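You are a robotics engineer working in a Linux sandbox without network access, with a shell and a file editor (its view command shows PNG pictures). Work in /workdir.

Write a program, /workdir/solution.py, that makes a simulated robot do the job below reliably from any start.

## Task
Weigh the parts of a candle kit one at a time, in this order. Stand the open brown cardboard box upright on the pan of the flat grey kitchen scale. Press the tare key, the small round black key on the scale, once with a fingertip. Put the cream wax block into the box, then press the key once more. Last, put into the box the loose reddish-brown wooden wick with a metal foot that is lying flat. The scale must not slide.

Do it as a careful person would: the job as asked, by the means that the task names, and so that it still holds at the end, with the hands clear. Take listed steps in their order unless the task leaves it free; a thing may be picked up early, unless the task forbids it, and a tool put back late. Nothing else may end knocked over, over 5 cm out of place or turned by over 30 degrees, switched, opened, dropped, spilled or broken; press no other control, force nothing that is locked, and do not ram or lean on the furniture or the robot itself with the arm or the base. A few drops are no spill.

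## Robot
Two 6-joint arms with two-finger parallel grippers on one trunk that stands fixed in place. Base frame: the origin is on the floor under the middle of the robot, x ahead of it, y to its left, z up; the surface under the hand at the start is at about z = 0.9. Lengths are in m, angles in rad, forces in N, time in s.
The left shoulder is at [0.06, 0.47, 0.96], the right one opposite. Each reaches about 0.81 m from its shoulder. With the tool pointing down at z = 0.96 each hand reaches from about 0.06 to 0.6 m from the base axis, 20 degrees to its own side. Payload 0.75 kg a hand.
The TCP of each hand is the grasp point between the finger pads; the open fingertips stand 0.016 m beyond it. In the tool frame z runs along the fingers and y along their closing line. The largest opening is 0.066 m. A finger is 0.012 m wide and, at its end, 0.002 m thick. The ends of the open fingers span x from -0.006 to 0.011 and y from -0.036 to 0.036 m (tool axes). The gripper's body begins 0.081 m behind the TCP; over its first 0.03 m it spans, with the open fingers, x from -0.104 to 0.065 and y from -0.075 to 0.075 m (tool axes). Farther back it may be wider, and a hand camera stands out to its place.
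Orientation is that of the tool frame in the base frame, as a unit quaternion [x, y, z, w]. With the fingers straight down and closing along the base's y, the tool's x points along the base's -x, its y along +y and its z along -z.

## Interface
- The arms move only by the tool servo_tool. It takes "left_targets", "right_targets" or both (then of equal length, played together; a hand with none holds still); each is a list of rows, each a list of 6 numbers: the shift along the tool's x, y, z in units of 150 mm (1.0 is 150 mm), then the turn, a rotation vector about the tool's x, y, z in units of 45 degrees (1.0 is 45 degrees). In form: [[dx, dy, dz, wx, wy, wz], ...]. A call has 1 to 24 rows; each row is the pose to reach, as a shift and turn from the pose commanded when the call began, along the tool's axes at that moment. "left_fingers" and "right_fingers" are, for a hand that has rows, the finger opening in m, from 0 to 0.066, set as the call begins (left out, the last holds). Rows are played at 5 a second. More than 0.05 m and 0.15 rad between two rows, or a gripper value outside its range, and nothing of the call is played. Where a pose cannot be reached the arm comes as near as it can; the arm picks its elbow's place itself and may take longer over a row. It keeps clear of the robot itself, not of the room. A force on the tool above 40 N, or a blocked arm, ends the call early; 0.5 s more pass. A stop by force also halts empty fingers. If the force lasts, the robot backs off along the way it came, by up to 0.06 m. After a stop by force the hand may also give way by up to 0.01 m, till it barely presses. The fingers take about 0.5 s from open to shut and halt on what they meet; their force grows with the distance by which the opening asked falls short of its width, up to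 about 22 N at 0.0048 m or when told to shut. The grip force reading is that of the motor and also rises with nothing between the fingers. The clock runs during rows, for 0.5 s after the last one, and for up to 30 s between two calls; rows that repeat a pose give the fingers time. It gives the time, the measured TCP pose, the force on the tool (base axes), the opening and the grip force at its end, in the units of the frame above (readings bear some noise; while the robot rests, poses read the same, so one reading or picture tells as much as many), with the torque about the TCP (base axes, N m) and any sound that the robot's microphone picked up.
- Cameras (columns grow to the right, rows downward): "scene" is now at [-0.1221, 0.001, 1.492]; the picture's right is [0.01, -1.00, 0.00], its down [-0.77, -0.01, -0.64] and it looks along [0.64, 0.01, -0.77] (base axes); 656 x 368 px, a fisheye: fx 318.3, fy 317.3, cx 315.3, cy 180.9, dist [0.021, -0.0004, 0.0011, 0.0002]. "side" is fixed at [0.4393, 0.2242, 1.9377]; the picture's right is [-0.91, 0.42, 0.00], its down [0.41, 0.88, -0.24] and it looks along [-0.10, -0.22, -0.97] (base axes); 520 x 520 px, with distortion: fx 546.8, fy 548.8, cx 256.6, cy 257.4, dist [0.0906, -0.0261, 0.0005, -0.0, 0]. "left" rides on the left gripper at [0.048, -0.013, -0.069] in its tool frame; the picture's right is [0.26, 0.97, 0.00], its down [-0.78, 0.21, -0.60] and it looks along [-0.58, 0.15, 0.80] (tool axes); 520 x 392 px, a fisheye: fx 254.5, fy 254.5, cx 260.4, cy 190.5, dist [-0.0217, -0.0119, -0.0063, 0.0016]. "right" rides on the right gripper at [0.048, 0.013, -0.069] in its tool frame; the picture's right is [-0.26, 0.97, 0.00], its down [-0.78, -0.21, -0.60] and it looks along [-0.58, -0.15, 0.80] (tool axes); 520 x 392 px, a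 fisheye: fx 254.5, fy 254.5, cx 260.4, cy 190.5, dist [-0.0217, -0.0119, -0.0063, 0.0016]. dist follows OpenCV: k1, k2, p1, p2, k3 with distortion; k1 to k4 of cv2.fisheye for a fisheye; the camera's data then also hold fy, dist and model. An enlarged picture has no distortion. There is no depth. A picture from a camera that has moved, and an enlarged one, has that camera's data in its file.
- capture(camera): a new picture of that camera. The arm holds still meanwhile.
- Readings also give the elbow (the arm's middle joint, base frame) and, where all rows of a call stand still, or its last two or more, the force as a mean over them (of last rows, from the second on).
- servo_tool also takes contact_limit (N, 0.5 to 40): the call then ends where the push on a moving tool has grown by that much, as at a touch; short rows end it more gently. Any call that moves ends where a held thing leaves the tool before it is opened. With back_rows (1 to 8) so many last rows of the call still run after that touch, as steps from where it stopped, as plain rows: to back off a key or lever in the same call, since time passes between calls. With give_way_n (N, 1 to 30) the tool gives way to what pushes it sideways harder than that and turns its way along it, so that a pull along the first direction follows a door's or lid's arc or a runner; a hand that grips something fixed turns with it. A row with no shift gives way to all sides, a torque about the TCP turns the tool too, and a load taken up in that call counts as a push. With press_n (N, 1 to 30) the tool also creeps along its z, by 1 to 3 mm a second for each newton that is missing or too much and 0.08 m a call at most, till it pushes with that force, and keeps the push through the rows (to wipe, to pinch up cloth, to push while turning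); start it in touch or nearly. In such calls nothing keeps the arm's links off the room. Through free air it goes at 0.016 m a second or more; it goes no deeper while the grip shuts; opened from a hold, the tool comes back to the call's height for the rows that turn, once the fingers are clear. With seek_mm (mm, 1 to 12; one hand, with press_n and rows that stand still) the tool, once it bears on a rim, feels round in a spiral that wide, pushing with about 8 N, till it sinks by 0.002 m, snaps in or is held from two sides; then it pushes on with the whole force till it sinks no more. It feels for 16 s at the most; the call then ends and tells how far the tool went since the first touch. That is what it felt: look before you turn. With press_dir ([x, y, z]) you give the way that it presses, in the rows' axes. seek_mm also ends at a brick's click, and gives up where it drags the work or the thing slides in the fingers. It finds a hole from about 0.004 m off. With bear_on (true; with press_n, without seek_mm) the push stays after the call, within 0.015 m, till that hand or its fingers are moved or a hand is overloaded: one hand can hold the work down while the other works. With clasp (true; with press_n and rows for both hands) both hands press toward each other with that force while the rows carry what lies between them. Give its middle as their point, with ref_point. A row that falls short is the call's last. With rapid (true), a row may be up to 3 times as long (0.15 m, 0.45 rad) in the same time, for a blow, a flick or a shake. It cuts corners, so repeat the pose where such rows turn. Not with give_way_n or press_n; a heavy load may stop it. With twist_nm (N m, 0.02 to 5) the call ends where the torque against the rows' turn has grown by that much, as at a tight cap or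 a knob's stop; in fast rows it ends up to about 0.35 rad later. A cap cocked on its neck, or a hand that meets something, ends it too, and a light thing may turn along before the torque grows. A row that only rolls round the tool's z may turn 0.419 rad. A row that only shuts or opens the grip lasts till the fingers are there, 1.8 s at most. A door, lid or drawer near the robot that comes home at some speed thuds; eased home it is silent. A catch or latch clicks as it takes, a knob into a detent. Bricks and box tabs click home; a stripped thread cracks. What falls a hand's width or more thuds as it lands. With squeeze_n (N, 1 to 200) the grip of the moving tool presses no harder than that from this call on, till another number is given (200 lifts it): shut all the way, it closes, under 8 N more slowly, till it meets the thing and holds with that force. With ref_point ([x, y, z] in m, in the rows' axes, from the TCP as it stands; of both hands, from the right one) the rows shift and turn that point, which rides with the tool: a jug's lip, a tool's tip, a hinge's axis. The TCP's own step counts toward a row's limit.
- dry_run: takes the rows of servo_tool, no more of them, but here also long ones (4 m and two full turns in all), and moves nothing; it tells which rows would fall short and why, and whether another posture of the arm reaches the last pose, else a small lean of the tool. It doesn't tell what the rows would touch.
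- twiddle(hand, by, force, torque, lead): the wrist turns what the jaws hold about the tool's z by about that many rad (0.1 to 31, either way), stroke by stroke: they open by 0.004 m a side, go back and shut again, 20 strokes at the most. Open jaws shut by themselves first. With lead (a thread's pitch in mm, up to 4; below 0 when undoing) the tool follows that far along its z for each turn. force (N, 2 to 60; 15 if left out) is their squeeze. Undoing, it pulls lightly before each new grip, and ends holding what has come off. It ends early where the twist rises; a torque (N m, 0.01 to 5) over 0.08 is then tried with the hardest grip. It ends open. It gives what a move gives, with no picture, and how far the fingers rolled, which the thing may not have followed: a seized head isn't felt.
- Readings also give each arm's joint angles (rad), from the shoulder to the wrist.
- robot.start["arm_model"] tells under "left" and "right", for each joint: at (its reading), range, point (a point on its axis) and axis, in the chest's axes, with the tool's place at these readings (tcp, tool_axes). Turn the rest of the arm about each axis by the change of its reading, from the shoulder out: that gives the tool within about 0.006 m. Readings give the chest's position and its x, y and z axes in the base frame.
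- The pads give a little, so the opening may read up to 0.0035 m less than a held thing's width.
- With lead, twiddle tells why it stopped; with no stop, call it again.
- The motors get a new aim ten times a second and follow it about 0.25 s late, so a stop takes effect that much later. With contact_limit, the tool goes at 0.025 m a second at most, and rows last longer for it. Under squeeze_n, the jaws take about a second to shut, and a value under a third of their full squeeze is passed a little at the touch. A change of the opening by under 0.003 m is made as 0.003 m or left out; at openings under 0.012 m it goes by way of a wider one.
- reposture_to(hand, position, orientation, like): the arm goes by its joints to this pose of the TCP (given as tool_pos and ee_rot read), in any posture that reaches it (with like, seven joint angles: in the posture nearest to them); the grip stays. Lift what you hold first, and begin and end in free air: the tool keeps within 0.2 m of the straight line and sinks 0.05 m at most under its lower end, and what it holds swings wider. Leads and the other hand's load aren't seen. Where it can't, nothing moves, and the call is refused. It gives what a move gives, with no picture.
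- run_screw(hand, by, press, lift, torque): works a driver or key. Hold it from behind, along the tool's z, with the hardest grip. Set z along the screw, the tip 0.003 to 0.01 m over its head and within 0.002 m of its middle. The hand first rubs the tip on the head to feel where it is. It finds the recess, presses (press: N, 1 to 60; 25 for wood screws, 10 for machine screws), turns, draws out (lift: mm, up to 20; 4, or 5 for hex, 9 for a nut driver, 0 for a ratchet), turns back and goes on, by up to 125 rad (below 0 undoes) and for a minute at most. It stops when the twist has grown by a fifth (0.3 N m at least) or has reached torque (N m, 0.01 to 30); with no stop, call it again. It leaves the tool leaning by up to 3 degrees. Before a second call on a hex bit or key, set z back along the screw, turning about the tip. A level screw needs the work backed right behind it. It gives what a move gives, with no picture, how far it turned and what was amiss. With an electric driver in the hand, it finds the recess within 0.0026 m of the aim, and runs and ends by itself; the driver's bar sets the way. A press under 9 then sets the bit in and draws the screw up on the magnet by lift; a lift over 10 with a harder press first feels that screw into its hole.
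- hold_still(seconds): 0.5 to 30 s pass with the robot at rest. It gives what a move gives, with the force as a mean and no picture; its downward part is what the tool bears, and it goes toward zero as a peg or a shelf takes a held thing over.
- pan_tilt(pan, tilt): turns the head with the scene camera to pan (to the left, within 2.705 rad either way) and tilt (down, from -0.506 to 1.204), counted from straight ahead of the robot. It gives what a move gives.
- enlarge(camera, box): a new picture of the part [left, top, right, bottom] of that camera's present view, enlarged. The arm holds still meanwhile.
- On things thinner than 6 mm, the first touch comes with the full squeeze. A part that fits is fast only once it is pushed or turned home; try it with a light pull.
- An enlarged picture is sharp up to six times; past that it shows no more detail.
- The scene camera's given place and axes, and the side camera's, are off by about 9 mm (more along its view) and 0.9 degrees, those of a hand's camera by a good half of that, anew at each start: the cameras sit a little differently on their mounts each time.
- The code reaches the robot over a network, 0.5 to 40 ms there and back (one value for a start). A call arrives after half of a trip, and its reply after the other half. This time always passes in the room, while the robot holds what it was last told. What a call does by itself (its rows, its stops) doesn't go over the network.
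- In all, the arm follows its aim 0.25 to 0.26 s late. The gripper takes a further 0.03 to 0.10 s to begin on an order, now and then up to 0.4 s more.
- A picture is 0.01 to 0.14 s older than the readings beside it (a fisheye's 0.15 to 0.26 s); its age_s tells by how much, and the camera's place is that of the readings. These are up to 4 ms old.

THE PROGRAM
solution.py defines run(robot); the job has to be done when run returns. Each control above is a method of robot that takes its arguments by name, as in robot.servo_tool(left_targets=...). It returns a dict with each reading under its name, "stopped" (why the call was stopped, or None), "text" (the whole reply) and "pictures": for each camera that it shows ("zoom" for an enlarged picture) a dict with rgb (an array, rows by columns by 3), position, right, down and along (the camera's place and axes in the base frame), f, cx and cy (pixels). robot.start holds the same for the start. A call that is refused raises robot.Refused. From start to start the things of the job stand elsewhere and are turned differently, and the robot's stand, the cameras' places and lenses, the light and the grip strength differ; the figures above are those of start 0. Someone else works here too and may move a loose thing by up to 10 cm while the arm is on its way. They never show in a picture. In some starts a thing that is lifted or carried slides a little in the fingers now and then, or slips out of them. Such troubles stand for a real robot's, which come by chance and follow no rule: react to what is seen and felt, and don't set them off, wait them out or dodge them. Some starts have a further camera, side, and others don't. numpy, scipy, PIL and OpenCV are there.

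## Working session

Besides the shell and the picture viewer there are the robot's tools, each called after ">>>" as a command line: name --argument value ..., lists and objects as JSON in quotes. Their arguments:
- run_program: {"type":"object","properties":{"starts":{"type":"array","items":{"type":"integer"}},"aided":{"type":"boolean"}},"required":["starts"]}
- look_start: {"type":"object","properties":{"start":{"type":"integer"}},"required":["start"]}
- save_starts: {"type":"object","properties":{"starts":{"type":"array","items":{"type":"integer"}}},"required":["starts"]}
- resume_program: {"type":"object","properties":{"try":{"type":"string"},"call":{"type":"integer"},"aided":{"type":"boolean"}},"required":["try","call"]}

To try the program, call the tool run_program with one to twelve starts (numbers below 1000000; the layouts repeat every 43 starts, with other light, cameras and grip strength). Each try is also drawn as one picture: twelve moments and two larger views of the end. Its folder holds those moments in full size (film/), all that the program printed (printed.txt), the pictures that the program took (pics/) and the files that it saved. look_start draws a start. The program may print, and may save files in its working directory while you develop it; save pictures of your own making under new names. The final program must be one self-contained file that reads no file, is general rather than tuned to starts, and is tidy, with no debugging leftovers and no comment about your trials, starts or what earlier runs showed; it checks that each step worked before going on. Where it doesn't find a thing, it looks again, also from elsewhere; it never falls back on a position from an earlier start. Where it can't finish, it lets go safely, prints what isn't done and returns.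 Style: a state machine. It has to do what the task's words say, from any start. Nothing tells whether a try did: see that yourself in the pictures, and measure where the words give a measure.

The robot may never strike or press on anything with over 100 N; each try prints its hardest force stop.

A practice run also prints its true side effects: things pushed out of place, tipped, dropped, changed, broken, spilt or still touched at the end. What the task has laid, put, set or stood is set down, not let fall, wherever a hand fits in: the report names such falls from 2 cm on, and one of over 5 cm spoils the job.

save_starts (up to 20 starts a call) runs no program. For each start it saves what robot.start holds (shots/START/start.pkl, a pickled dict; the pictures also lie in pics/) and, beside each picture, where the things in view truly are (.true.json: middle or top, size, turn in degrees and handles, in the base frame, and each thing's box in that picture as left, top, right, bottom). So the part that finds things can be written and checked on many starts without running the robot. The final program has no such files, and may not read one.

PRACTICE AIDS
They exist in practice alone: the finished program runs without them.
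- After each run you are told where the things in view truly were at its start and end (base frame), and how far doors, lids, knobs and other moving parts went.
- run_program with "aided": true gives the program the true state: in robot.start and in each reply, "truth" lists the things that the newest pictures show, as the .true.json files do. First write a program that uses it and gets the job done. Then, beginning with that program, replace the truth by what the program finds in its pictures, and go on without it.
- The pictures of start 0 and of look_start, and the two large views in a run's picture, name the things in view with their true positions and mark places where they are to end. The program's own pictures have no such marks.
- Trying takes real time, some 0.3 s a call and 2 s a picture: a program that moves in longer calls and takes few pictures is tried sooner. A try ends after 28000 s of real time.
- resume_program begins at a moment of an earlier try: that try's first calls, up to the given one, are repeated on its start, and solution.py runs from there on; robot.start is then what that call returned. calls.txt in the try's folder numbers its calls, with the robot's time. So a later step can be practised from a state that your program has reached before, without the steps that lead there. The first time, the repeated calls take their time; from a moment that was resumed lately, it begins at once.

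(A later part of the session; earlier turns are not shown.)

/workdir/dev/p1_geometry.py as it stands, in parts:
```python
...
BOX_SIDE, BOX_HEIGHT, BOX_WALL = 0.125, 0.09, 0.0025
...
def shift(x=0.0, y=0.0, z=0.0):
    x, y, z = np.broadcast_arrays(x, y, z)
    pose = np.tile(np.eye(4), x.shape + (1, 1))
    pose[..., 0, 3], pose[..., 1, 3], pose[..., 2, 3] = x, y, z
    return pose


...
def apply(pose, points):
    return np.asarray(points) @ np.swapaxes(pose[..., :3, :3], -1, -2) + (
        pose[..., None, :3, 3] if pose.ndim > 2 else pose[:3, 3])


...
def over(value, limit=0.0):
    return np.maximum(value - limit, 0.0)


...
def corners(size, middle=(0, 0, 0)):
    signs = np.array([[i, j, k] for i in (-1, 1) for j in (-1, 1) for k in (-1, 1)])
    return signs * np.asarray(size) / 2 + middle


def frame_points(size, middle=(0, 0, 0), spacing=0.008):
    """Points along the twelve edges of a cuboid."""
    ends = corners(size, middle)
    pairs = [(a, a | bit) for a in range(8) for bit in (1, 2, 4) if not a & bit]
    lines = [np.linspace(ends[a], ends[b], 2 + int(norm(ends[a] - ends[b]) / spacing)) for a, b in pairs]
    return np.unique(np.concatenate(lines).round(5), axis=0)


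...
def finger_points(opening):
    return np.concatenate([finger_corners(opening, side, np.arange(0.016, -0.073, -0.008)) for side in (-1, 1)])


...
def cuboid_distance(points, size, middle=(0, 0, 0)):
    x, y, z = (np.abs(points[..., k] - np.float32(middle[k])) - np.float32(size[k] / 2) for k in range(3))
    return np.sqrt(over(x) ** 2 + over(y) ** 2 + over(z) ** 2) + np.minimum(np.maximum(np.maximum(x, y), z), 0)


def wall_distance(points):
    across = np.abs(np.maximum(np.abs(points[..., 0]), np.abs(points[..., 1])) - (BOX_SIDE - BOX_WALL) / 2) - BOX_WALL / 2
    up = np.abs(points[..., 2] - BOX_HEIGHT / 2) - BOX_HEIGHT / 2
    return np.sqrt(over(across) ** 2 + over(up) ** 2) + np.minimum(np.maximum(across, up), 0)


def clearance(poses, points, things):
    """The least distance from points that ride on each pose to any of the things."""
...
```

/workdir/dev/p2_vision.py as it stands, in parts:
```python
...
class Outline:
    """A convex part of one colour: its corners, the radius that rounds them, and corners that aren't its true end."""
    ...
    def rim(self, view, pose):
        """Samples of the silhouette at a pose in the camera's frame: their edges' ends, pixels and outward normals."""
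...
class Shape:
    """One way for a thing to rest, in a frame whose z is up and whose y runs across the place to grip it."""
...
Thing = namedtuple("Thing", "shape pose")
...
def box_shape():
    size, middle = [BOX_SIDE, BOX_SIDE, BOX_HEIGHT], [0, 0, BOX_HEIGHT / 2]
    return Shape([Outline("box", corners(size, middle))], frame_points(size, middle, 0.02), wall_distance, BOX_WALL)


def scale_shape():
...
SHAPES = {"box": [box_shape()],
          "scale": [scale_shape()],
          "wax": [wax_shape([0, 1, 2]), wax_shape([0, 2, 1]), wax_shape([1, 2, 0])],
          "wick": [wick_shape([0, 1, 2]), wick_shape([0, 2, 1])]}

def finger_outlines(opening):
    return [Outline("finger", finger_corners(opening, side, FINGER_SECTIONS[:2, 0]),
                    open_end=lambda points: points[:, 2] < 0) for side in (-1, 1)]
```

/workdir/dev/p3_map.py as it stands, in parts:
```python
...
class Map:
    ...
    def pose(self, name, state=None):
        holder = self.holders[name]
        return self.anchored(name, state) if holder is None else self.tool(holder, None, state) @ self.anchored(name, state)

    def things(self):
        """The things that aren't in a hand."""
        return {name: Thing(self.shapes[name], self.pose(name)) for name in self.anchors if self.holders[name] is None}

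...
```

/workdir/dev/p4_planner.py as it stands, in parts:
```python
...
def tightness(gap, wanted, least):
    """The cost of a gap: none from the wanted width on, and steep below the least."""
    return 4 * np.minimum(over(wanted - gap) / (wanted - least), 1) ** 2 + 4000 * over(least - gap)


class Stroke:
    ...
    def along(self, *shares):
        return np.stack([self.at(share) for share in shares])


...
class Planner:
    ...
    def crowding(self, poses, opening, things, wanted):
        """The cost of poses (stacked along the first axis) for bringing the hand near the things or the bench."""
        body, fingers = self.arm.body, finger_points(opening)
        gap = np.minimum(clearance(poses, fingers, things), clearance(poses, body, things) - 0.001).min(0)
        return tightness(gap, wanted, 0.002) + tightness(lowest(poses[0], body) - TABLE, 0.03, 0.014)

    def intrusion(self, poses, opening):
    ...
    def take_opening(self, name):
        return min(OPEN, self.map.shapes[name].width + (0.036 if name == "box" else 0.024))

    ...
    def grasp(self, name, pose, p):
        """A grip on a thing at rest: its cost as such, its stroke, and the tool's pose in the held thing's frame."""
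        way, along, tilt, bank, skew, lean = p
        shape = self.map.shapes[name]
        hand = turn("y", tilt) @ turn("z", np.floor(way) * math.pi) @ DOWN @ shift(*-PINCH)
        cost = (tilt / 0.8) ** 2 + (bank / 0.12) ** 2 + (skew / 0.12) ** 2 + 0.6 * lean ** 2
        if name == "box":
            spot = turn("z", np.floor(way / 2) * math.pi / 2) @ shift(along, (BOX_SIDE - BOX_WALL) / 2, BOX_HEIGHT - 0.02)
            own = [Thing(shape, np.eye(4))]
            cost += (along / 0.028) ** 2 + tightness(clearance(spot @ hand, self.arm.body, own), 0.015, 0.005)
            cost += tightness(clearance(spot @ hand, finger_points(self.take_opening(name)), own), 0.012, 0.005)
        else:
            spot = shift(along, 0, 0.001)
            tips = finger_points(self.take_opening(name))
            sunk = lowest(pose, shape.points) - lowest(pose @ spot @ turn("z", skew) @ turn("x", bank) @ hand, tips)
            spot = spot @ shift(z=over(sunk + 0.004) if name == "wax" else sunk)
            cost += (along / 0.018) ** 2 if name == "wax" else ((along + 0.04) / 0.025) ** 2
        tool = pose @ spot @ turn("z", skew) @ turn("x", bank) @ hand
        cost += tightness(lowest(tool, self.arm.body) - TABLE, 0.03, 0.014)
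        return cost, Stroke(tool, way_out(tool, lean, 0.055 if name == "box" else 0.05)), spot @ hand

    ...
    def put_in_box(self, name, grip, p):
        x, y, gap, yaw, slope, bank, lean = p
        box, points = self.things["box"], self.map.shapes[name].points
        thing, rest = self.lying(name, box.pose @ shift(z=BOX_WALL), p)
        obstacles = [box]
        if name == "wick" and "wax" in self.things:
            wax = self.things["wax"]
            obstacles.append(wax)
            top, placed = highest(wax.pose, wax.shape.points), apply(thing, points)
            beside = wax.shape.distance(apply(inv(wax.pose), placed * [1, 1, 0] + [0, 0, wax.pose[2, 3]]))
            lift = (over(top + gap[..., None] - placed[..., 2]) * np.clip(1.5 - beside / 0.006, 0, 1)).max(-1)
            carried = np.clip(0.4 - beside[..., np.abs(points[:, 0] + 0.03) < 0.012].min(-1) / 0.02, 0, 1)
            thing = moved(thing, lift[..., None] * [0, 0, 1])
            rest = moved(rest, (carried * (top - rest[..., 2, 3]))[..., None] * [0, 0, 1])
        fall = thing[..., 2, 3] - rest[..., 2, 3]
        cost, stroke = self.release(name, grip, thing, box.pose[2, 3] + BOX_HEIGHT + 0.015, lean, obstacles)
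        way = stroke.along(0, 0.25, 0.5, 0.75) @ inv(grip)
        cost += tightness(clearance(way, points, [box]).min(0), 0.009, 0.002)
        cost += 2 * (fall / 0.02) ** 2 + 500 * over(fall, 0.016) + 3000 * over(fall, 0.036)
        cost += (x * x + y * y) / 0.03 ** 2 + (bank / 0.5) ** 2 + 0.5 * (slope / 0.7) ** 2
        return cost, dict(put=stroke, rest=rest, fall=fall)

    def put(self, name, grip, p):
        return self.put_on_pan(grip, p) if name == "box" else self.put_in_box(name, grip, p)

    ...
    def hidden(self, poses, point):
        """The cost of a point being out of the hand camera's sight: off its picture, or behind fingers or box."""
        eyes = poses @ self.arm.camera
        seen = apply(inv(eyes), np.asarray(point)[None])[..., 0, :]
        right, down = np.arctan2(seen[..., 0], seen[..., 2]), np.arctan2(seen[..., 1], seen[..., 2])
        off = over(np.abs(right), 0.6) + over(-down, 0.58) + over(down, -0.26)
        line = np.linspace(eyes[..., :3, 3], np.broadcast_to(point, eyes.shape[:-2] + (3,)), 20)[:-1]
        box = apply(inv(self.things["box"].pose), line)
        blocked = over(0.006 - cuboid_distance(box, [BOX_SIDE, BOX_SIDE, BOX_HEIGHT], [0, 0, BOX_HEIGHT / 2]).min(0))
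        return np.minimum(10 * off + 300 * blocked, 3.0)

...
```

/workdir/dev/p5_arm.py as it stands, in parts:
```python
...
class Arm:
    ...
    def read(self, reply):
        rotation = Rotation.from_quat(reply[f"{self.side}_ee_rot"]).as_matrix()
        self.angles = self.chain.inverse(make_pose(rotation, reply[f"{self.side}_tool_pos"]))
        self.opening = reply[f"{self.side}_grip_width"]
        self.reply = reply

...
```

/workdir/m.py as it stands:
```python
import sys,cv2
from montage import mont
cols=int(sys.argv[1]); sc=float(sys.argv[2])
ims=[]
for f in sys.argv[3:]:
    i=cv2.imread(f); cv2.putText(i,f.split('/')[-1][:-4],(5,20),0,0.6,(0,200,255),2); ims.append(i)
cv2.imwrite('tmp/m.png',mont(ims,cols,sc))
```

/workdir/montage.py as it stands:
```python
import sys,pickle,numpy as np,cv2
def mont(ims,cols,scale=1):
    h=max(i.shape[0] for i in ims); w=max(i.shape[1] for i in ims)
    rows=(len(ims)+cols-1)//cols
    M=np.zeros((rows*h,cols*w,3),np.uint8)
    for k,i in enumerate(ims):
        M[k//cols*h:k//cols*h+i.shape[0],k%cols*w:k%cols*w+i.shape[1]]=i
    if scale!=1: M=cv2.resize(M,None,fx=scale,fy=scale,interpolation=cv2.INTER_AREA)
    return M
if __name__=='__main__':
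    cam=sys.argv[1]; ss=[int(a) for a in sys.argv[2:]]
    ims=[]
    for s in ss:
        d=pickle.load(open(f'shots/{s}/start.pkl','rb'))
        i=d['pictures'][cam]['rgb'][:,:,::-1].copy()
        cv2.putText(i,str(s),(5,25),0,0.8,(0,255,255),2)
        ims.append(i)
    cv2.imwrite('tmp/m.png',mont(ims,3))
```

```bash
cd /workdir && grep -n "" runs/009_start86/trace.txt | sed -n '/APPROACH wax/,$p' | grep -v "^[0-9]*:  refined" | cut -c1-210 | head -150
```

```text
81:== APPROACH wax
82:  plan right cost 5.4 take tilt 46 put tilt 46 fall 12 1.981 0.002 0.8 0.005 0.016 -0.068 0.004 0.001 0.012 0. 0.011 0.006 0.003
83:  MOVED 68 stirring stick [134.  12.  91.] tilt 31
84:    #69 scene: wax 1.00 e[2,-3,0] |
85:    #69 right: fingers 0.98 | wax 0.42 e[3,-4,0] |
86:== GRASP wax
88:    #72 scene: wax 0.46 e[3,-4,0] |
89:    #72 right: fingers 1.00 | wax 0.67 e[3,-3,0] |
91:  glide 3 miss [-1.4 -0.4 -1.7] [7.5, 5.2, -0.1]
92:  glide 24 miss [1.8 0.3 2.9] [-4.5, -3.1, -2.8]
93:  glide 28 miss [-1.8 -0.4 -1.1] [-8.7, -6.9, -3.1]
94:  width 0.0493 30.7
95:  glide 51 miss [ 0.9  1.  -0.2] [4.4, 3.3, -0.4]
96:== CARRY wax
97:  MOVED 78 wax block [-2.  0. 51.] tilt 0
98:    #79 right: wax 0.75 e[2,-1,0] tilt 0/0 |
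99:    #79 scene: wax 0.22 e[2,-2,0] tilt 0/0 |
100:  held True 0.0493
101:  plan right cost 3.6 put tilt 46 fall 4 0.012 -0.003 0.004 0.004 0.006 0.005 0.003
102:  MOVED 81 wax block [-81. 189.  79.] tilt 0
103:  MOVED 81 mixing cup [ -40. -100.    0.] tilt 0
104:  MOVED 81 stirring stick [-134.  -12.  -91.] tilt 90
105:    #82 right: box 0.00[[(71,126,216)],1,0.06] |
106:    #82 scene: wax 0.27 e[2,-3,2] tilt 1/0 |
107:  held True 0.0493
108:== SET_DOWN wax
110:  glide 9 miss [ 0.2  1.6 -2. ] [14.5, 19.9, 5.0]
111:  glide 23 miss [-0.5 -2.6  0.8] [-9.1, -12.1, -7.4]
112:  MOVED 85 wax block [  0.  -2. -33.] tilt 1
113:    #86 right: box 0.00[[(73,125,239)],2,0.12] | wax 0.49 e[1,-2,8] tilt 2/1 |
114:    #86 scene: wax 0.00[[(23,25,131)],1,0.42] |
115:  held True 0.0493
117:  glide 43 miss [ 0.2  2.  16.1] [-9.6, -8.5, 3.1]
118:  !! 88 stopped in row 11 (right hand): the force on the tool passed its limit at 40 N (the readings are from after the stop); the commanded pose is now the measured one ['stops so far: 1, the hardest at 40
119:SETBACK the right arm was stopped (stopped in row 11 (right hand): the force on the tool passed its limit at 40 N (the readings are from after the stop); the commanded pose is now the measured one)
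120:== RECOVER wax
121:  !! 89 None ['stops so far: 1, the hardest at 40 N'] None
122:  glide 45 miss [ 0.5 -0.6 -6.9] [-10.1, -12.8, -7.9]
123:== CARRY wax
124:  MOVED 90 open gift box [2. 1. 0.] tilt 0
125:  MOVED 90 wax block [ 0. -1. 13.] tilt 4
126:    #91 right: box 0.00[[(76,130,230)],3,0.06] | wax 0.57 e[2,-3,0] tilt 7/4 |
127:    #91 scene: wax 0.31[[(39,39,126)],16,0.22] e[1,-3,2] tilt 4/4 |
128:  held True 0.0493
129:  plan right cost 3.6 put tilt 51 fall 6 0.004 0.004 0.002 -0.025 0.08 0.018 0.004
130:  !! 92 None ['stops so far: 1, the hardest at 40 N'] None
131:  MOVED 93 wax block [10.  0. 22.] tilt 5
132:    #94 right: box 0.00[[(59,109,223)],7,0.11] |
133:    #94 scene: wax 0.22 e[1,-3,3] tilt 4/5 |
134:  held True 0.0493
135:== SET_DOWN wax
137:  !! 95 None ['stops so far: 1, the hardest at 40 N'] None
138:  glide 11 miss [ 0.6 -1.2  3.3] [-13.9, -19.4, -9.4]
139:  !! 96 None ['stops so far: 1, the hardest at 40 N'] None
140:  glide 28 miss [-0.1  2.1 -2.4] [-1.8, -2.9, -3.1]
141:  MOVED 97 wax block [  0.   1. -38.] tilt 1
142:    #98 right: box 0.00[[(55,107,240)],14,0.12] | wax 0.00[[(57,97,123)],3,0.42] |
143:    #98 scene: wax 0.00[[(18,28,124)],3,0.68] |
144:    #98 right: wax 0.00[[(58,97,123)],1,0.45] |
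145:    #98 scene: wax 0.00[[(18,25,124)],0,0.81] |
146:  held False 0.0493
148:  !! 99 None ['stops so far: 1, the hardest at 40 N'] None
149:  glide 37 miss [ 1.8 -0.1 16.7] [7.2, 8.9, 8.8]
150:  !! 100 stopped in row 11 (right hand): the force on the tool passed its limit at 40 N (the readings are from after the stop); the commanded pose is now the measured one ['stops so far: 2, the hardest at 4
151:SETBACK the right arm was stopped (stopped in row 11 (right hand): the force on the tool passed its limit at 40 N (the readings are from after the stop); the commanded pose is now the measured one)
152:== RECOVER wax
153:  !! 101 None ['stops so far: 2, the hardest at 40 N'] None
154:  glide 46 miss [-0.1 -0.2 -9.6] [-2.7, -3.7, -5.7]
155:== CARRY wax
156:  MOVED 102 open gift box [2. 1. 0.] tilt 0
157:  MOVED 102 wax block [-1. -2. 17.] tilt 1
158:    #103 right: box 0.00[[(73,129,237)],23,0.12] | wax 0.00[[(58,109,121)],0,0.1] |
159:    #103 scene: wax 0.23 e[1,-2,3] tilt 2/1 |
160:  held True 0.0493
161:  plan right cost 4.5 put tilt 45 fall 13 0.014 0. 0.013 -0.019 -0.001 0.007 0.004
162:  !! 104 None ['stops so far: 2, the hardest at 40 N'] None
163:  MOVED 105 wax block [-8.  1. 20.] tilt 1
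164:    #106 right: box 0.00[[(73,128,215)],25,0.13] |
165:    #106 scene: wax 0.27 e[0,-2,2] tilt 1/1 |
166:  held True 0.0493
167:== SET_DOWN wax
169:  !! 107 None ['stops so far: 2, the hardest at 40 N'] None
170:  glide 10 miss [0.4 0.2 2.6] [4.9, 6.7, 1.0]
171:  !! 108 None ['stops so far: 2, the hardest at 40 N'] None
172:  glide 26 miss [ 0.2 -0.6 -1. ] [0.6, -0.7, -2.7]
173:  MOVED 109 wax block [  1.   1. -34.] tilt 1
174:  MOVED 110 wax block [ 0. -1. -1.] tilt 1
175:    #110 right: box 0.00[[(74,127,238)],20,0.09] | wax 0.00[[(59,96,123)],4,0.2] |
176:    #110 scene: wax 0.00[[(23,29,127)],3,0.3] |
177:    #110 right: wax 0.00[[(59,96,123)],1,0.18] |
178:    #110 scene: wax 0.00[[(23,28,125)],1,0.24] |
179:  held False 0.0493
181:  !! 111 None ['stops so far: 2, the hardest at 40 N'] None
182:  glide 41 miss [ 1.6  0.7 16.7] [-1.2, -2.6, 3.8]
183:  !! 112 stopped in row 10 (right hand): the force on the tool passed its limit at 40 N (the readings are from after the stop); the commanded pose is now the measured one ['stops so far: 3, the hardest at 4
184:SETBACK the right arm was stopped (stopped in row 10 (right hand): the force on the tool passed its limit at 40 N (the readings are from after the stop); the commanded pose is now the measured one)
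185:== RECOVER wax
186:  !! 113 None ['stops so far: 3, the hardest at 40 N'] None
187:  glide 47 miss [-0.1  0.8 -7.6] [0.9, 0.6, -2.6]
188:== CARRY wax
189:  MOVED 114 wax block [-1.  2. 17.] tilt 1
190:    #115 right: box 0.00[[(78,134,230)],21,0.07] | wax 0.60 e[0,-4,-1] tilt 12/1 |
191:    #115 scene: wax 0.28 e[-1,-4,-1] tilt 11/1 |
192:  held True 0.0493
193:  plan right cost 3.7 put tilt 55 fall 9 0.004 -0.002 0.009 -0.073 -0.007 0.004 0.003
194:  !! 116 None ['stops so far: 3, the hardest at 40 N'] None
195:  MOVED 117 wax block [12.  0. 20.] tilt 10
196:  MOVED 118 wax block [1. 0. 0.] tilt 10
197:    #118 right: box 0.00[[(58,105,229)],17,0.21] |
198:    #118 scene: wax 0.00[[(16,18,127)],0,0.09] | wax 0.00[[(16,18,127)],0,0.09] |
199:  held False 0.0493
200:== SET_DOWN wax
202:  !! 119 None ['stops so far: 3, the hardest at 40 N'] None
203:  glide 8 miss [-0.  -0.6  0.4] [2.2, 1.8, -2.3]
204:  !! 120 None ['stops so far: 3, the hardest at 40 N'] None
205:  glide 24 miss [-0.2 -0.   1.7] [3.1, 4.5, -0.6]
206:  MOVED 121 wax block [ -2.   1. -30.] tilt 10
207:    #122 right: box 0.00[[(66,123,240)],24,0.19] | wax 0.00[[(42,104,119)],13,0.92] | wax 0.00[[(46,106,123)],5,0.65] |
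208:  held False 0.0493
210:  !! 123 None ['stops so far: 3, the hardest at 40 N'] None
211:  glide 39 miss [ 1.2 -1.1 17.2] [-6.0, -9.0, 3.4]
212:  !! 124 stopped in row 13 (right hand): the force on the tool passed its limit at 40 N (the readings are from after the stop); the commanded pose is now the measured one ['stops so far: 4, the hardest at 4
213:SETBACK the right arm was stopped (stopped in row 13 (right hand): the force on the tool passed its limit at 40 N (the readings are from after the stop); the commanded pose is now the measured one)
214:== RECOVER wax
215:  !! 125 None ['stops so far: 4, the hardest at 40 N'] None
216:  glide 43 miss [  0.2   0.3 -11.5] [13.2, 17.7, 4.1]
217:== CARRY wax
218:  MOVED 126 open gift box [4. 4. 0.] tilt 0
219:  MOVED 126 wax block [ 0. -1. 11.] tilt 8
220:    #127 right: box 0.00[[(52,111,240)],39,0.27] | wax 0.00[[(56,114,116)],2,0.09] |
221:    #127 scene: wax 0.00[[(17,24,126)],0,0.09] |
222:    #127 right: wax 0.00[[(48,109,109)],7,0.21] |
223:    #127 scene: wax 0.00[[(18,24,126)],0,0.08] |
224:  held False 0.0493
225:  plan right cost 3.7 put tilt 55 fall 9 0.004 -0.002 0.009 -0.073 -0.007 0.004 0.003
226:  !! 128 None ['stops so far: 4, the hardest at 40 N'] None
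227:  MOVED 129 wax block [-1. -1. 22.] tilt 10
228:    #130 right: box 0.00[[(54,106,225)],33,0.41] |
229:    #130 scene: wax 0.00[[(15,16,128)],0,0.13] | wax 0.00[[(15,16,128)],0,0.12] |
230:  held False 0.0493
231:== SET_DOWN wax
233:  !! 131 None ['stops so far: 4, the hardest at 40 N'] None
234:  glide 11 miss [2.5 0.8 1.1] [2.3, 4.7, -0.9]
235:  !! 132 None ['stops so far: 4, the hardest at 40 N'] None
236:  glide 25 miss [-0.6 -0.4  1. ] [8.5, 12.4, 2.1]
237:  MOVED 133 wax block [  1.   2. -33.] tilt 10
238:  MOVED 134 wax block [ 0.  0. -1.] tilt 10
239:    #134 right: box 0.00[[(52,106,240)],27,0.26] | wax 0.00[[(57,97,117)],4,0.51] | wax 0.00[[(60,100,118)],1,0.37] |
240:  held False 0.0493
242:  !! 135 None ['stops so far: 4, the hardest at 40 N'] None
```

```bash
cd /workdir && ls runs/009_start86/pics | grep png | sed -n '28,60p' | tr '\n' ' '; ls runs/009_start86/film; sed -n '80,92p' runs/009_start86/calls.txt
```

```text
059_right.png 060_zoom.png 073_right.png 077_right.png 078_zoom.png 083_zoom.png 084_right.png 086_zoom.png 087_right.png 095_zoom.png 096_right.png 099_zoom.png 100_right.png 103_zoom.png 104_right.png 109_zoom.png 110_right.png 113_zoom.png 114_right.png 117_zoom.png 118_right.png 123_zoom.png 124_right.png 126_zoom.png 127_right.png 131_zoom.png 132_right.png 137_zoom.png 138_right.png 140_zoom.png 141_right.png 144_zoom.png 145_right.png 00_0s.png
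01_23s.png
02_46s.png
03_74s.png
04_94s.png
05_119s.png
06_142s.png
07_170s.png
08_206s.png
09_261s.png
10_315s.png
11_353s.png
80 142.0 s servo_tool
81 142.0 s enlarge
82 142.0 s capture
83 144.6 s servo_tool
84 147.3 s servo_tool
85 147.3 s enlarge
86 147.4 s capture
87 151.0 s servo_tool
88 153.5 s servo_tool
89 156.9 s servo_tool
90 156.9 s enlarge
91 156.9 s capture
92 159.5 s servo_tool
```

```bash
cd /workdir && P=runs/009_start86/pics; python3 m.py 3 0.66 $P/099_zoom.png $P/103_zoom.png $P/109_zoom.png $P/100_right.png $P/104_right.png $P/110_right.png
```

```text
(no output)
```

View /workdir/tmp/m.png

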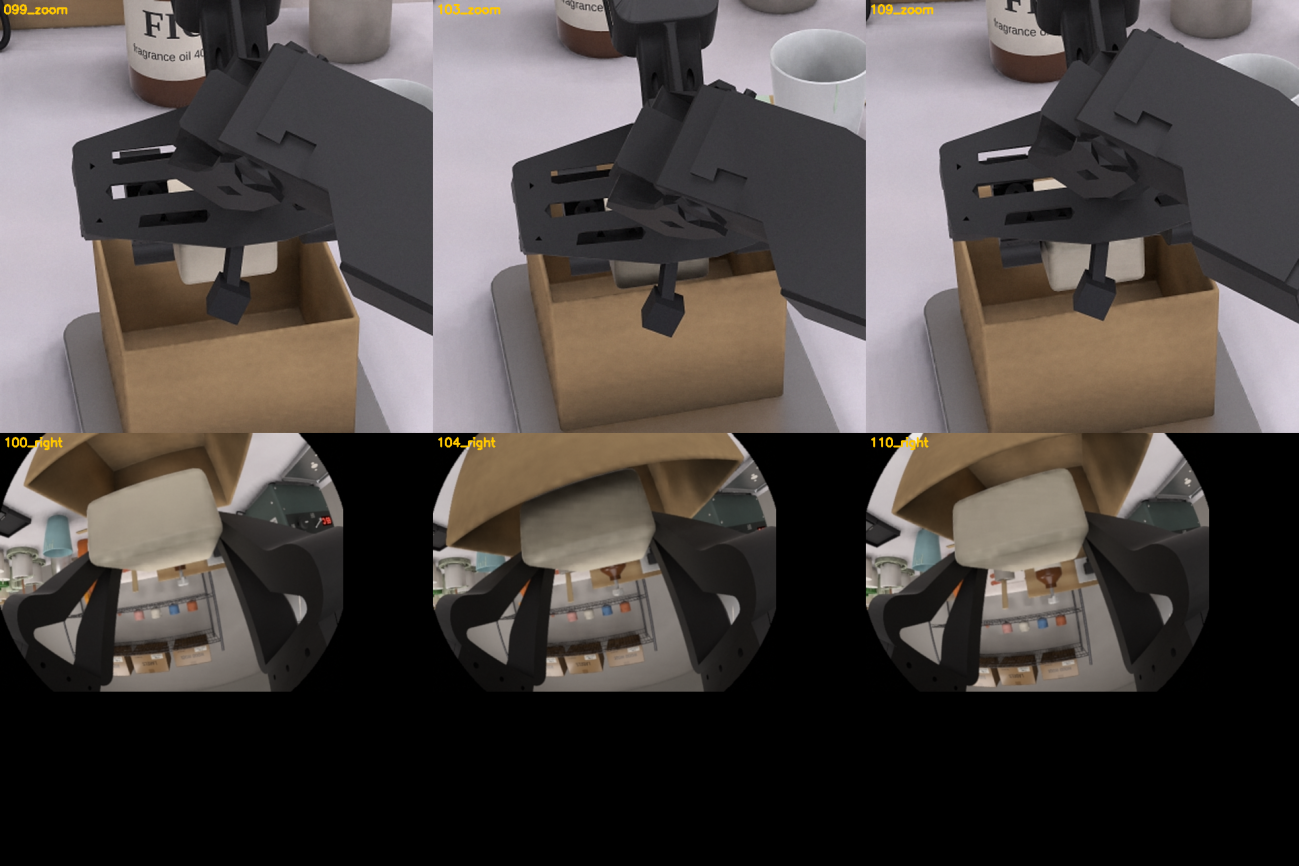

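```bash
cd /workdir && cat tmp/lib.py tmp/plan_test.py; grep -n "" runs/009_start89/trace.txt | sed -n '/APPROACH wax/,$p' | grep -v "^[0-9]*:  refined\|None \['stops" | cut -c1-190 | head -120
```

```text
import sys,glob,pickle,time,json,os
sys.path.insert(0,'.'); FIT=[]
for f in sorted(glob.glob('dev/p[1-4]*.py')): exec(open(f).read())
from montage import mont
np.set_printoptions(precision=2,suppress=True,linewidth=200)
def true_things(T):
    th={t['name']:t for t in T}; out={}
    for k,n,z,dy in(('box','open gift box',.9,0),('scale','kitchen scale',.9,0),('wax','wax block',.914,0),('wick','spare wooden wick',.904,90)):
        if n in th: out[k]=shift(*th[n]['centre'][:2],z)@turn('z',math.radians(th[n]['yaw']+dy))@turn('y',.053*(k=='wick'))
    return out
def load(run):
    L=pickle.load(open(run+'/log.pkl','rb'))
    for t,r in L:
        if 'pic' in r: r['pic']['rgb']=cv2.imdecode(r['pic']['rgb'],1)
    return L
DATA=sorted(glob.glob('runs/00[67]_*'))
exec(open('tmp/lib.py').read())
class A:
    def __init__(s,st,side):
        s.side=side; s.chain=Kinematics(st,side); s.body=body_points(-1 if side=='left' else 1); s.angles=np.zeros(6); s.opening=.066
        p=st['pictures'][side]; s.camera=inv(make_pose(Rotation.from_quat(st[side+'_ee_rot']).as_matrix(),st[side+'_tool_pos']))@make_pose(np.column_stack([p['right'],p['down'],p['along']]),p['position'])
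class Free(Clutter):
    def __init__(s): s.heights=np.zeros(s.SHAPE); s.room=np.ones(s.SHAPE); s.room[:20]=0; s.room[45:]=0
def truth(s):
    T=[]
    for f in glob.glob(f'shots/{s}/pics/*.true.json'): T+=json.load(open(f))['things']
    return true_things(T)
def tilt(T): return math.degrees(math.acos(-T[2,2]))
def setup(s,what):
    st=pickle.load(open(f'shots/{s}/start.pkl','rb')); th=truth(s); arms={h:A(st,h) for h in('left','right')}; M=Map(arms); C=Free()
    put=lambda n,T: M.place(n,Thing(SHAPES[n][0],T),np.ones(6))
    for n in th: put(n,th[n])
    goal=Planner(M,C,arms['left']).box_goal()
    if what!='box': put('box',goal)
    if what=='wick': put('wax',goal@shift(z=.0165))
    return M,C,arms
def desc(p,M,what):
    o=f'{p.arm.side[0]} {p.cost:5.1f}'
    if hasattr(p,'take'): o+=f' take t{tilt(p.take.pose):3.0f} b{math.degrees(p.parameters[3]):3.0f} k{math.degrees(p.parameters[4]):3.0f} a{p.parameters[1]*1000:3.0f}'
    o+=f' put t{tilt(p.put.pose):3.0f}'
    if hasattr(p,'fall'):
        c=clearance(p.put.along(0,.2,.45),np.r_[finger_points(M.shapes[what].width+.005),p.arm.body],[M.things()['box']]).min()
        o+=f' sl{math.degrees(p.parameters[10]):3.0f} bk{math.degrees(p.parameters[11]):3.0f} fall{p.fall*1000:3.0f} c{c*1000:3.0f}'
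    return o
if __name__=='__main__':
  what=sys.argv[1]
  for s in map(int,sys.argv[2:]):
    M,C,arms=setup(s,what); t=time.time()
    if what=='key':
        P=[Planner(M,C,a).plan_press() for a in arms.values()]; print(s,[f'{p.cost:5.1f} t{tilt(p.on_key):3.0f}' for p in P]); continue
    p=min([Planner(M,C,a).plan_move(what) for h,a in arms.items() if what=='box' or h=='right'],key=lambda p:p.cost); o=f'{s:2d} '+desc(p,M,what)+f' {time.time()-t:.0f}s'
    if p.cost>EASY:
        q=min([Planner(M,C,a).plan_onward(what) for a in arms.values()],key=lambda p:p.cost)
        r=min([Planner(M,C,a).plan_move(what,q) for h,a in arms.items() if what=='box' or h=='right'],key=lambda p:p.cost)
        o+=f'\n      onward {desc(q,M,what)} | relay {desc(r,M,what)} at {r.rest[:2,3]}'
    print(o,flush=True)
83:== APPROACH wax
84:  direct right cost 17.8 take tilt 27 put tilt 49 fall 17 0.142 -0.003 0.451 0.146 0.033 -0.76 0.007 0.004 0. 0.343 0.391 -0.206 0.103 onward 14.3
85:  plan right cost 17.8 take tilt 27 put tilt 49 fall 17 0.142 -0.003 0.451 0.146 0.033 -0.76 0.007 0.004 0. 0.343 0.391 -0.206 0.103
86:  MOVED 63 mixing cup [ 40. 100.   0.] tilt 0
87:  MOVED 63 stirring stick [134.  12.  91.] tilt 31
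88:    #64 scene: wax 1.00 e[6,-5,0] |
89:    #64 right: fingers 1.00 | box 0.30 e[10,-5,0] | scale 0.49 e[10,-5,0] | wick 0.00[[(11,12,56)],2,0.28] | wax 1.00 e[6,-5,0] |
90:== GRASP wax
92:  MOVED 66 mixing cup [ -40. -100.    0.] tilt 0
93:    #67 scene: wax 0.70 e[6,-5,0] |
94:    #67 right: fingers 1.00 | box 0.00[[(40,72,183)],4,0.13] | wax 1.00 e[6,-5,0] |
96:  glide 4 miss [-1.1  0.2  0.5] [21.7, 8.0, 4.5]
97:  glide 35 miss [ 0.9  0.1 -0.5] [21.4, 6.7, 5.2]
98:  glide 34 miss [0.4 0.7 4.6] [-19.0, -3.8, -3.8]
99:  width 0.0513 32.8
100:  glide 64 miss [-0.8 -1.6 -5.5] [-14.9, -4.3, -8.3]
101:== CARRY wax
102:  MOVED 73 wax block [-18.  41.  39.] tilt 1
103:    #74 right: box 0.00[[(33,65,181)],2,0.17] | wax 0.84 e[9,-5,0] tilt 1/1 |
104:    #74 scene: wax 0.66 e[9,-5,0] tilt 1/1 |
105:  held True 0.0513
106:  plan right cost 12.0 put tilt 49 fall 15 0. 0.011 0. 1.607 0.316 0.204 0.04
107:  MOVED 76 wax block [  7. 138. 110.] tilt 22
108:  MOVED 76 stirring stick [-134.  -12.  -91.] tilt 90
109:    #77 right: box 0.00[[(55,132,162)],4,0.16] | wax 0.78 e[11,-5,-1] tilt 22/22 |
110:    #77 scene: wax 0.60 e[11,-5,0] tilt 22/22 |
111:  held True 0.0513
112:== SET_DOWN wax
114:  glide 12 miss [-1.6 -0.1  2.6] [-15.5, -8.7, -10.3]
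115:  glide 30 miss [ 1.5  1.5 -3.5] [-4.0, -2.2, -4.8]
116:  MOVED 80 wax block [ 10.   0. -41.] tilt 20
117:    #81 right: box 0.72 e[10,-5,0] | scale 0.37 e[10,-5,0] | wax 0.75 e[11,-6,1] tilt 20/20 |
118:    #81 scene: wax 0.59 e[11,-5,0] tilt 20/20 |
119:  held True 0.0513
121:  glide 41 miss [-3.9  5.3 28.9] [8.8, 7.5, 12.2]
122:  !! 83 stopped in row 15 (right hand): the force on the tool passed its limit at 40 N (the readings are from after the stop); the commanded pose is now the measured one ['stops so far: 
123:SETBACK the right arm was stopped (stopped in row 15 (right hand): the force on the tool passed its limit at 40 N (the readings are from after the stop); the commanded pose is now the me
124:== RECOVER wax
126:  glide 49 miss [ 1.   0.1 -6.4] [-1.8, -0.5, -1.6]
127:== CARRY wax
128:  MOVED 85 open gift box [11.  6.  0.] tilt 0
129:  MOVED 85 wax block [-9.  2. 18.] tilt 25
130:    #86 right: box 0.00[[(40,142,173)],67,0.78] | scale 0.15 e[10,-5,0] | wax 0.77 e[11,-5,1] tilt 24/25 |
131:    #86 scene: wax 0.71 e[11,-5,1] tilt 25/25 |
132:  held True 0.0491
133:  plan right cost 9.6 put tilt 56 fall 16 -0. 0.011 0. 0.477 0.519 -0.036 -0.01
137:  MOVED 90 wax block [37. -4. 14.] tilt 33
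138:  MOVED 90 stirring stick [134.  12.  91.] tilt 31
139:    #91 right: box 0.00[[(35,113,160)],38,0.6] | scale 0.80 e[10,-5,0] | wax 0.84 e[10,-7,2] tilt 33/33 |
140:    #91 scene: wax 0.26 e[10,-6,3] tilt 33/33 |
141:  held True 0.0491
142:== SET_DOWN wax
145:  glide 3 miss [-0.2 -0.1  3. ] [-11.5, -10.5, -9.2]
147:  glide 29 miss [-0.3 -0.7 -3.9] [-8.8, -8.5, -7.3]
148:  MOVED 94 wax block [  0.  -2. -31.] tilt 33
149:  MOVED 95 wax block [0. 0. 1.] tilt 33
150:    #95 right: box 0.00[[(42,120,160)],49,0.79] | scale 0.96 e[10,-5,0] | wax 0.85 e[11,-6,-1] tilt 33/33 |
151:    #95 scene: wax 0.00[[(14,20,131)],6,0.33] |
152:  held True 0.0491
155:  glide 36 miss [1.9 0.6 9.3] [5.6, 5.2, 0.6]
157:  glide 45 miss [ 3.   1.5 45. ] [2.5, 3.0, 15.8]
158:  MOVED 98 open gift box [ 3.  2. -1.] tilt 0
159:  MOVED 98 wax block [  5.   4. -27.] tilt 39
162:  glide 57 miss [  0.6  -1.4 -47.1] [-7.6, -6.9, -3.8]
163:== CHECK_PLACE wax
164:  MOVED 101 open gift box [-1. -5.  1.] tilt 0
165:  MOVED 101 wax block [ 15.   0. -61.] tilt 0
166:    #102 scene: box 0.00[[(97,138,240)],43,0.18] | scale 0.94 e[10,-5,0] |
167:    #102 right: box 0.00[[(129,131,160)],66,0.13] | scale 0.95 e[10,-5,0] | wax 0.94[[(63,67,67)],15,0.56] e[11,-4,-5] |
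168:  in_box wax scene 170
169:  in_box wax right 4079
170:    #103 scene: scale 0.95 e[8,-5,0] |
171:  display scene False
172:== NEXT_STEP key
173:  box on pan [7.1 4.6] 1.1531584498641299
174:== AIM_AT_KEY key
175:  plan right cost 0.2 press tilt 15 0.021 0.266 -0.401 -0.015 0.38
178:  MOVED 106 stirring stick [-134.  -12.  -91.] tilt 90
179:    #107 scene: box 0.00[[(82,196,240)],10,0.89] |
180:    #109 scene: box 0.63 e[7,-5,0] |
181:find box scene 0.63 True 1
182:    #109 right: fingers 0.99 | scale 0.82 e[7,-4,0] | wax 0.00[[(12,33,33)],2,0.16] | wick 0.80 e[3,-3,0] | box 0.69 e[7,-5,0] |
183:== NEXT_STEP key
184:  box on pan [  0.3 -10.2] 1.140384990791051
185:  box on pan [  0.3 -10.2] 1.140384990791051
186:== APPROACH box
187:  plan right cost 6.0 take tilt 57 put tilt 58 0.815 0.02 -0.999 0. 0. -0.611 0. -0. 0. 2.818 -0.005 -0.002 -0.425
190:    #113 scene: box 0.66 e[7,-5,0] |
191:    #113 right: fingers 0.89 | wax 0.39 e[11,-2,-4] | box 0.46 e[7,-5,0] |
192:== GRASP box
195:    #116 scene: box 0.57 e[7,-5,0] |
196:    #116 right: fingers 0.82 | wax 0.00[[(20,42,66)],0,0.07] | box 0.34 e[7,-5,0] |
199:  glide 9 miss [ 0.1  2.2 -6.7] [21.8, 10.1, 3.2]
201:  glide 24 miss [-0.3  2.  -7.1] [31.0, 15.9, 3.7]
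203:  glide 23 miss [-0.2  0.4 16.3] [12.3, 7.4, 3.8]
205:  width 0.0019 32.4
207:  glide 47 miss [  1.2  -1.8 -12.6] [6.8, 2.8, -1.9]
208:== CARRY box
209:  MOVED 122 open gift box [ -6. -29.  25.] tilt 2
210:  MOVED 122 wax block [ -7. -29.  25.] tilt 2
211:    #123 right: box 0.24 e[2,-21,1] tilt 11/2 |
212:    #123 scene: box 0.00[[(23,164,240)],24,1.42] |
213:  held True 0.0019
214:  plan right cost 14.9 put tilt 51 0.002 -0.003 0. 2.346 -0.1 -0.1 -0.411
216:  MOVED 125 open gift box [-27.  12.  41.] tilt 7
217:  MOVED 125 wax block [-23.  10.  43.] tilt 7
218:  MOVED 126 open gift box [0. 0. 1.] tilt 7
219:    #126 right: box 0.36 e[6,-8,0] tilt 7/7 |
220:    #126 scene: box 0.72 e[6,-5,-1] tilt 7/7 |
221:  held True 0.0019
222:== SET_DOWN box
225:  glide 28 miss [ 1.4  0.2 -7.6] [8.6, 3.9, -1.0]
227:  glide 5 miss [-2.4  0.7  7.4] [-15.0, -7.6, -7.6]
228:  MOVED 129 open gift box [ 15.   1. -28.] tilt 2
229:  MOVED 129 wax block [ 13.   4. -29.] tilt 2
230:  MOVED 130 open gift box [0. 0. 1.] tilt 2
231:  MOVED 130 wax block [0. 0. 1.] tilt 2
232:    #130 right: box 0.25 e[6,-6,-1] tilt 1/2 |
233:    #130 scene: box 0.73 e[6,-6,-1] tilt 2/2 |
234:  held True 0.0019
```

```bash
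cd /workdir && cat > tmp/sub.py <<'EOF'
def sub(path, old, new, count=1):
    s = open(path).read()
    assert s.count(old) >= 1, (path, old)
    open(path, "w").write(s.replace(old, new, count))
EOF
python3 - <<'EOF'
exec(open("tmp/sub.py").read())
sub("dev/p1_geometry.py", '''def wall_distance(points):
    across = np.abs(np.maximum(np.abs(points[..., 0]), np.abs(points[..., 1])) - (BOX_SIDE - BOX_WALL) / 2) - BOX_WALL / 2
    up = np.abs(points[..., 2] - BOX_HEIGHT / 2) - BOX_HEIGHT / 2
''', '''def pit_distance(points):
    """The distance to the box's walls for points that are to stay inside them or above the rim."""
    across = BOX_SIDE / 2 - BOX_WALL - np.maximum(np.abs(points[..., 0]), np.abs(points[..., 1]))
    up = points[..., 2] - BOX_HEIGHT
''')
sub("dev/p2_vision.py", '''    return Shape([Outline("box", corners(size, middle))], frame_points(size, middle, 0.02), wall_distance, BOX_WALL)
''', '''    return Shape([Outline("box", corners(size, middle))], frame_points(size, middle, 0.02),
                 lambda points: cuboid_distance(points, size, middle), BOX_WALL)
''')
sub("dev/p2_vision.py", '''

def finger_outlines''', '''PIT = Shape([], SHAPES["box"][0].points, pit_distance)


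def finger_outlines''')
sub("dev/p4_planner.py", '''        body, fingers = self.arm.body, finger_points(opening)
        gap = np.minimum(clearance(poses, fingers, things), clearance(poses, body, things) - 0.001).min(0)
''', '''        body, fingers = self.arm.body, finger_points(opening)
        solids = [Thing(SHAPES["box"][0], thing.pose) if thing.shape is PIT else thing for thing in things]
        gap = np.minimum(clearance(poses, fingers, things), clearance(poses, body, solids) - 0.001).min(0)
''')
sub("dev/p4_planner.py", '''            own = [Thing(shape, np.eye(4))]
            cost += (along / 0.028) ** 2 + tightness(clearance(spot @ hand, self.arm.body, own), 0.015, 0.005)
            cost += tightness(clearance(spot @ hand, finger_points(self.take_opening(name)), own), 0.012, 0.005)
''', '''            between_walls, fingers = shift(along, 0, BOX_HEIGHT - 0.02) @ hand, finger_points(self.take_opening(name))
            cost += tightness(clearance(spot @ hand, self.arm.body, [Thing(shape, np.eye(4))]), 0.015, 0.005)
            cost += tightness(clearance(between_walls, fingers, [Thing(PIT, np.eye(4))]), 0.012, 0.005) + (along / 0.028) ** 2
''')
sub("dev/p4_planner.py", '''        box, points = self.things["box"], self.map.shapes[name].points
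''', '''        box, points = Thing(PIT, self.things["box"].pose), self.map.shapes[name].points
''')
sub("dev/p4_planner.py", '''        box = apply(inv(self.things["box"].pose), line)
        blocked = over(0.006 - cuboid_distance(box, [BOX_SIDE, BOX_SIDE, BOX_HEIGHT], [0, 0, BOX_HEIGHT / 2]).min(0))
''', '''        box = self.things["box"]
        blocked = over(0.006 - box.shape.distance(apply(inv(box.pose), line)).min(0))
''')
sub("tmp/plan_test.py", "np.r_[finger_points(M.shapes[what].width+.005),p.arm.body],[M.things()['box']]).min()", "finger_points(M.shapes[what].width+.005),[Thing(PIT,M.pose('box'))]).min(); cb=clearance(p.put.along(0,.2,.45),p.arm.body,[M.things()['box']]).min()")
sub("tmp/plan_test.py", "c{c*1000:3.0f}'", "c{c*1000:3.0f} cb{cb*1000:3.0f}'")
EOF
cat >> tmp/lib.py <<'EOF'
heading=lambda T: math.atan2(T[1,0],T[0,0])
wrap=lambda a,p=2*math.pi:(a+p/2)%p-p/2
EOF
(python3 tmp/plan_test.py wax $(seq 0 2 42) > tmp/wa.txt &  python3 tmp/plan_test.py wax $(seq 1 2 41) > tmp/wb.txt; wait); cat tmp/wa.txt tmp/wb.txt | paste -sd' ' | sed 's/ \+onward/ ONW/g' | sed 's/\([0-9]s\|\]\) \+\([0-9]\+ r\)/\1\n\2/g' | sort -n
```

```text
 0 r   7.7 take t 45 b -2 k -2 a -6 put t 31 sl 14 bk  2 fall 19 c  4 cb  5 4s
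1 r   1.6 take t 15 b -0 k  1 a -3 put t 21 sl -6 bk  1 fall 10 c  6 cb  7 3s
2 r   2.6 take t 24 b  0 k -2 a  6 put t 24 sl  0 bk  1 fall 13 c  6 cb  7 3s
3 r  34.5 take t 36 b -6 k  1 a 16 put t 70 sl-34 bk-13 fall 23 c -3 cb -2 3s ONW r  34.7 put t 59 sl-23 bk 26 fall 24 c -2 cb -1 | relay r   5.0 take t 35 b -4 k -2 a -0 put t 35 at [0.36 0.1 ]
4 r   9.3 take t 35 b  1 k -1 a 13 put t 34 sl -1 bk  0 fall 18 c  2 cb  3 3s
5 r  14.7 take t 23 b -0 k  0 a  6 put t 36 sl-13 bk -4 fall 27 c  2 cb  3 3s ONW l   5.5 put t 29 sl 14 bk -3 fall 16 c  5 cb  6 | relay r   2.9 take t  2 b -0 k  0 a  0 put t  2 at [ 0.32 -0.16]
6 r   0.9 take t  5 b  0 k -0 a  0 put t  2 sl -3 bk  0 fall  3 c  6 cb  8 3s
7 r   0.8 take t  0 b -0 k  0 a  1 put t  0 sl -1 bk  0 fall  1 c  6 cb  8 4s
8 r  26.9 take t 34 b 11 k  6 a  4 put t 46 sl-12 bk 12 fall 16 c -2 cb -1 3s ONW r  23.1 put t 55 sl-14 bk-17 fall 17 c -1 cb -0 | relay r   4.8 take t 29 b 10 k  4 a  4 put t 28 at [ 0.47 -0.32]
9 r   2.3 take t 34 b -0 k -1 a  6 put t 23 sl-11 bk  0 fall 11 c  6 cb  7 3s
10 r   4.0 take t 46 b  1 k -3 a 11 put t 24 sl-22 bk  4 fall 14 c  6 cb  7 3s
11 r   6.4 take t 41 b-12 k -3 a  4 put t 23 sl 16 bk -2 fall 10 c  6 cb  7 3s
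12 r  21.1 take t 48 b -0 k  4 a -2 put t 58 sl 10 bk  3 fall 11 c -2 cb -0 3s ONW l   8.3 put t 33 sl 13 bk -2 fall 16 c  4 cb  5 | relay r   4.8 take t 41 b  0 k -0 a  3 put t 41 at [0.35 0.1 ]
13 r   3.8 take t 35 b -6 k  1 a  1 put t 29 sl -6 bk -0 fall 16 c  6 cb  7 3s
14 r   7.0 take t 30 b-10 k  1 a -6 put t 33 sl  5 bk -0 fall 16 c  5 cb  5 4s
15 r   1.8 take t  7 b -0 k -3 a -2 put t 19 sl-12 bk  2 fall 10 c  6 cb  7 3s
16 r  11.4 take t 17 b  6 k -2 a  7 put t 34 sl-17 bk -3 fall 23 c  3 cb  4 3s
17 r  28.8 take t 42 b -7 k -2 a-18 put t 65 sl 22 bk 16 fall 22 c -2 cb -1 3s ONW l  20.8 put t 49 sl 12 bk  0 fall 35 c  4 cb  5 | relay r   1.8 take t 10 b  0 k  0 a  1 put t  9 at [ 0.36 -0.02]
18 r   4.6 take t 25 b  6 k  5 a  3 put t 27 sl  3 bk  1 fall 16 c  6 cb  7 3s
19 r   2.9 take t 37 b  1 k  1 a-10 put t 20 sl 17 bk -3 fall 11 c  6 cb  8 3s
20 r   3.0 take t  4 b -0 k  0 a -3 put t 24 sl 27 bk -1 fall 15 c  6 cb  7 3s
21 r   2.0 take t 28 b -1 k -0 a  5 put t 10 sl-18 bk -0 fall 10 c  6 cb  9 4s
22 r   3.4 take t 25 b -3 k  1 a -3 put t 26 sl -2 bk -1 fall 16 c  6 cb  8 3s
23 r  64.1 take t 43 b-19 k-11 a 20 put t 84 sl-44 bk 15 fall 25 c -7 cb -5 3s ONW l  16.7 put t 51 sl-46 bk  4 fall 28 c  3 cb  4 | relay r   6.5 take t 48 b -8 k -8 a -3 put t 47 at [0.4  0.13]
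24 r  14.4 take t 40 b-14 k -0 a  3 put t 39 sl  1 bk  2 fall 22 c  3 cb  4 3s ONW l   7.0 put t 31 sl 18 bk -0 fall 16 c  5 cb  6 | relay r   5.0 take t 26 b -4 k  2 a  2 put t 26 at [ 0.32 -0.17]
25 r   7.5 take t 33 b -1 k  1 a  0 put t 33 sl  0 bk -1 fall 17 c  2 cb  3 3s
26 r   9.7 take t 18 b 15 k -6 a-14 put t 38 sl 28 bk  0 fall 16 c  6 cb  7 3s
27 r   4.3 take t 14 b 11 k -3 a -2 put t 12 sl  4 bk  0 fall  3 c  6 cb  7 3s
28 r   1.8 take t 17 b  0 k  1 a  2 put t 20 sl  3 bk  1 fall 11 c  6 cb  8 3s
29 r   9.6 take t 45 b -9 k-12 a -7 put t 30 sl 14 bk -1 fall 16 c  6 cb  7 3s
30 r  10.2 take t 22 b-12 k -4 a -8 put t 37 sl 18 bk  0 fall 17 c  3 cb  4 3s
31 r   2.3 take t 27 b -0 k -0 a -2 put t 25 sl  2 bk  0 fall 13 c  6 cb  7 3s
32 r   7.3 take t 48 b  0 k  0 a 10 put t 31 sl-18 bk  3 fall 16 c  4 cb  5 3s
33 r   3.6 take t 15 b  7 k  0 a -1 put t 22 sl -8 bk  3 fall 13 c  6 cb  7 2s
34 r   8.0 take t 45 b  2 k  0 a 20 put t 27 sl-20 bk 12 fall 16 c  3 cb  4 3s
35 r  16.0 take t 42 b-16 k -7 a-11 put t 37 sl  3 bk -4 fall 18 c  3 cb  4 3s ONW l   2.4 put t 12 sl  4 bk  8 fall 11 c  5 cb  6 | relay r   7.9 take t 40 b-14 k -9 a  3 put t 37 at [ 0.34 -0.07]
36 r   1.5 take t  4 b  1 k -1 a  0 put t 15 sl 11 bk  2 fall  7 c  6 cb  7 3s
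37 r  15.7 take t 51 b 17 k-13 a  3 put t 35 sl-14 bk  1 fall 16 c  5 cb  6 3s ONW r   7.9 put t 40 sl-46 bk -0 fall 21 c  6 cb  7 | relay r  13.0 take t 50 b 15 k-15 a  3 put t 48 at [ 0.36 -0.5 ]
38 r   1.1 take t  1 b -1 k -1 a  1 put t  1 sl  0 bk  0 fall  2 c  6 cb 10 3s
39 r   7.6 take t  2 b  0 k  1 a 20 put t 40 sl-43 bk -0 fall 20 c  6 cb  7 3s
40 r  18.7 take t 22 b  8 k -1 a -7 put t 43 sl 22 bk  6 fall 31 c  3 cb  4 3s ONW r  14.5 put t 46 sl 44 bk  5 fall 25 c  4 cb  4 | relay r   1.2 take t 22 b  0 k -0 a  1 put t 22 at [ 0.34 -0.55]
41 r  21.7 take t 36 b  9 k -1 a-17 put t 47 sl 12 bk -5 fall 32 c  3 cb  4 3s ONW r  18.8 put t 47 sl 20 bk -3 fall 28 c  2 cb  3 | relay r   4.5 take t 37 b  1 k -1 a  2 put t 37 at [ 0.43 -0.29]
42 r   3.1 take t 24 b  1 k -0 a-14 put t 21 sl  3 bk -1 fall 10 c  6 cb  7 3s
```

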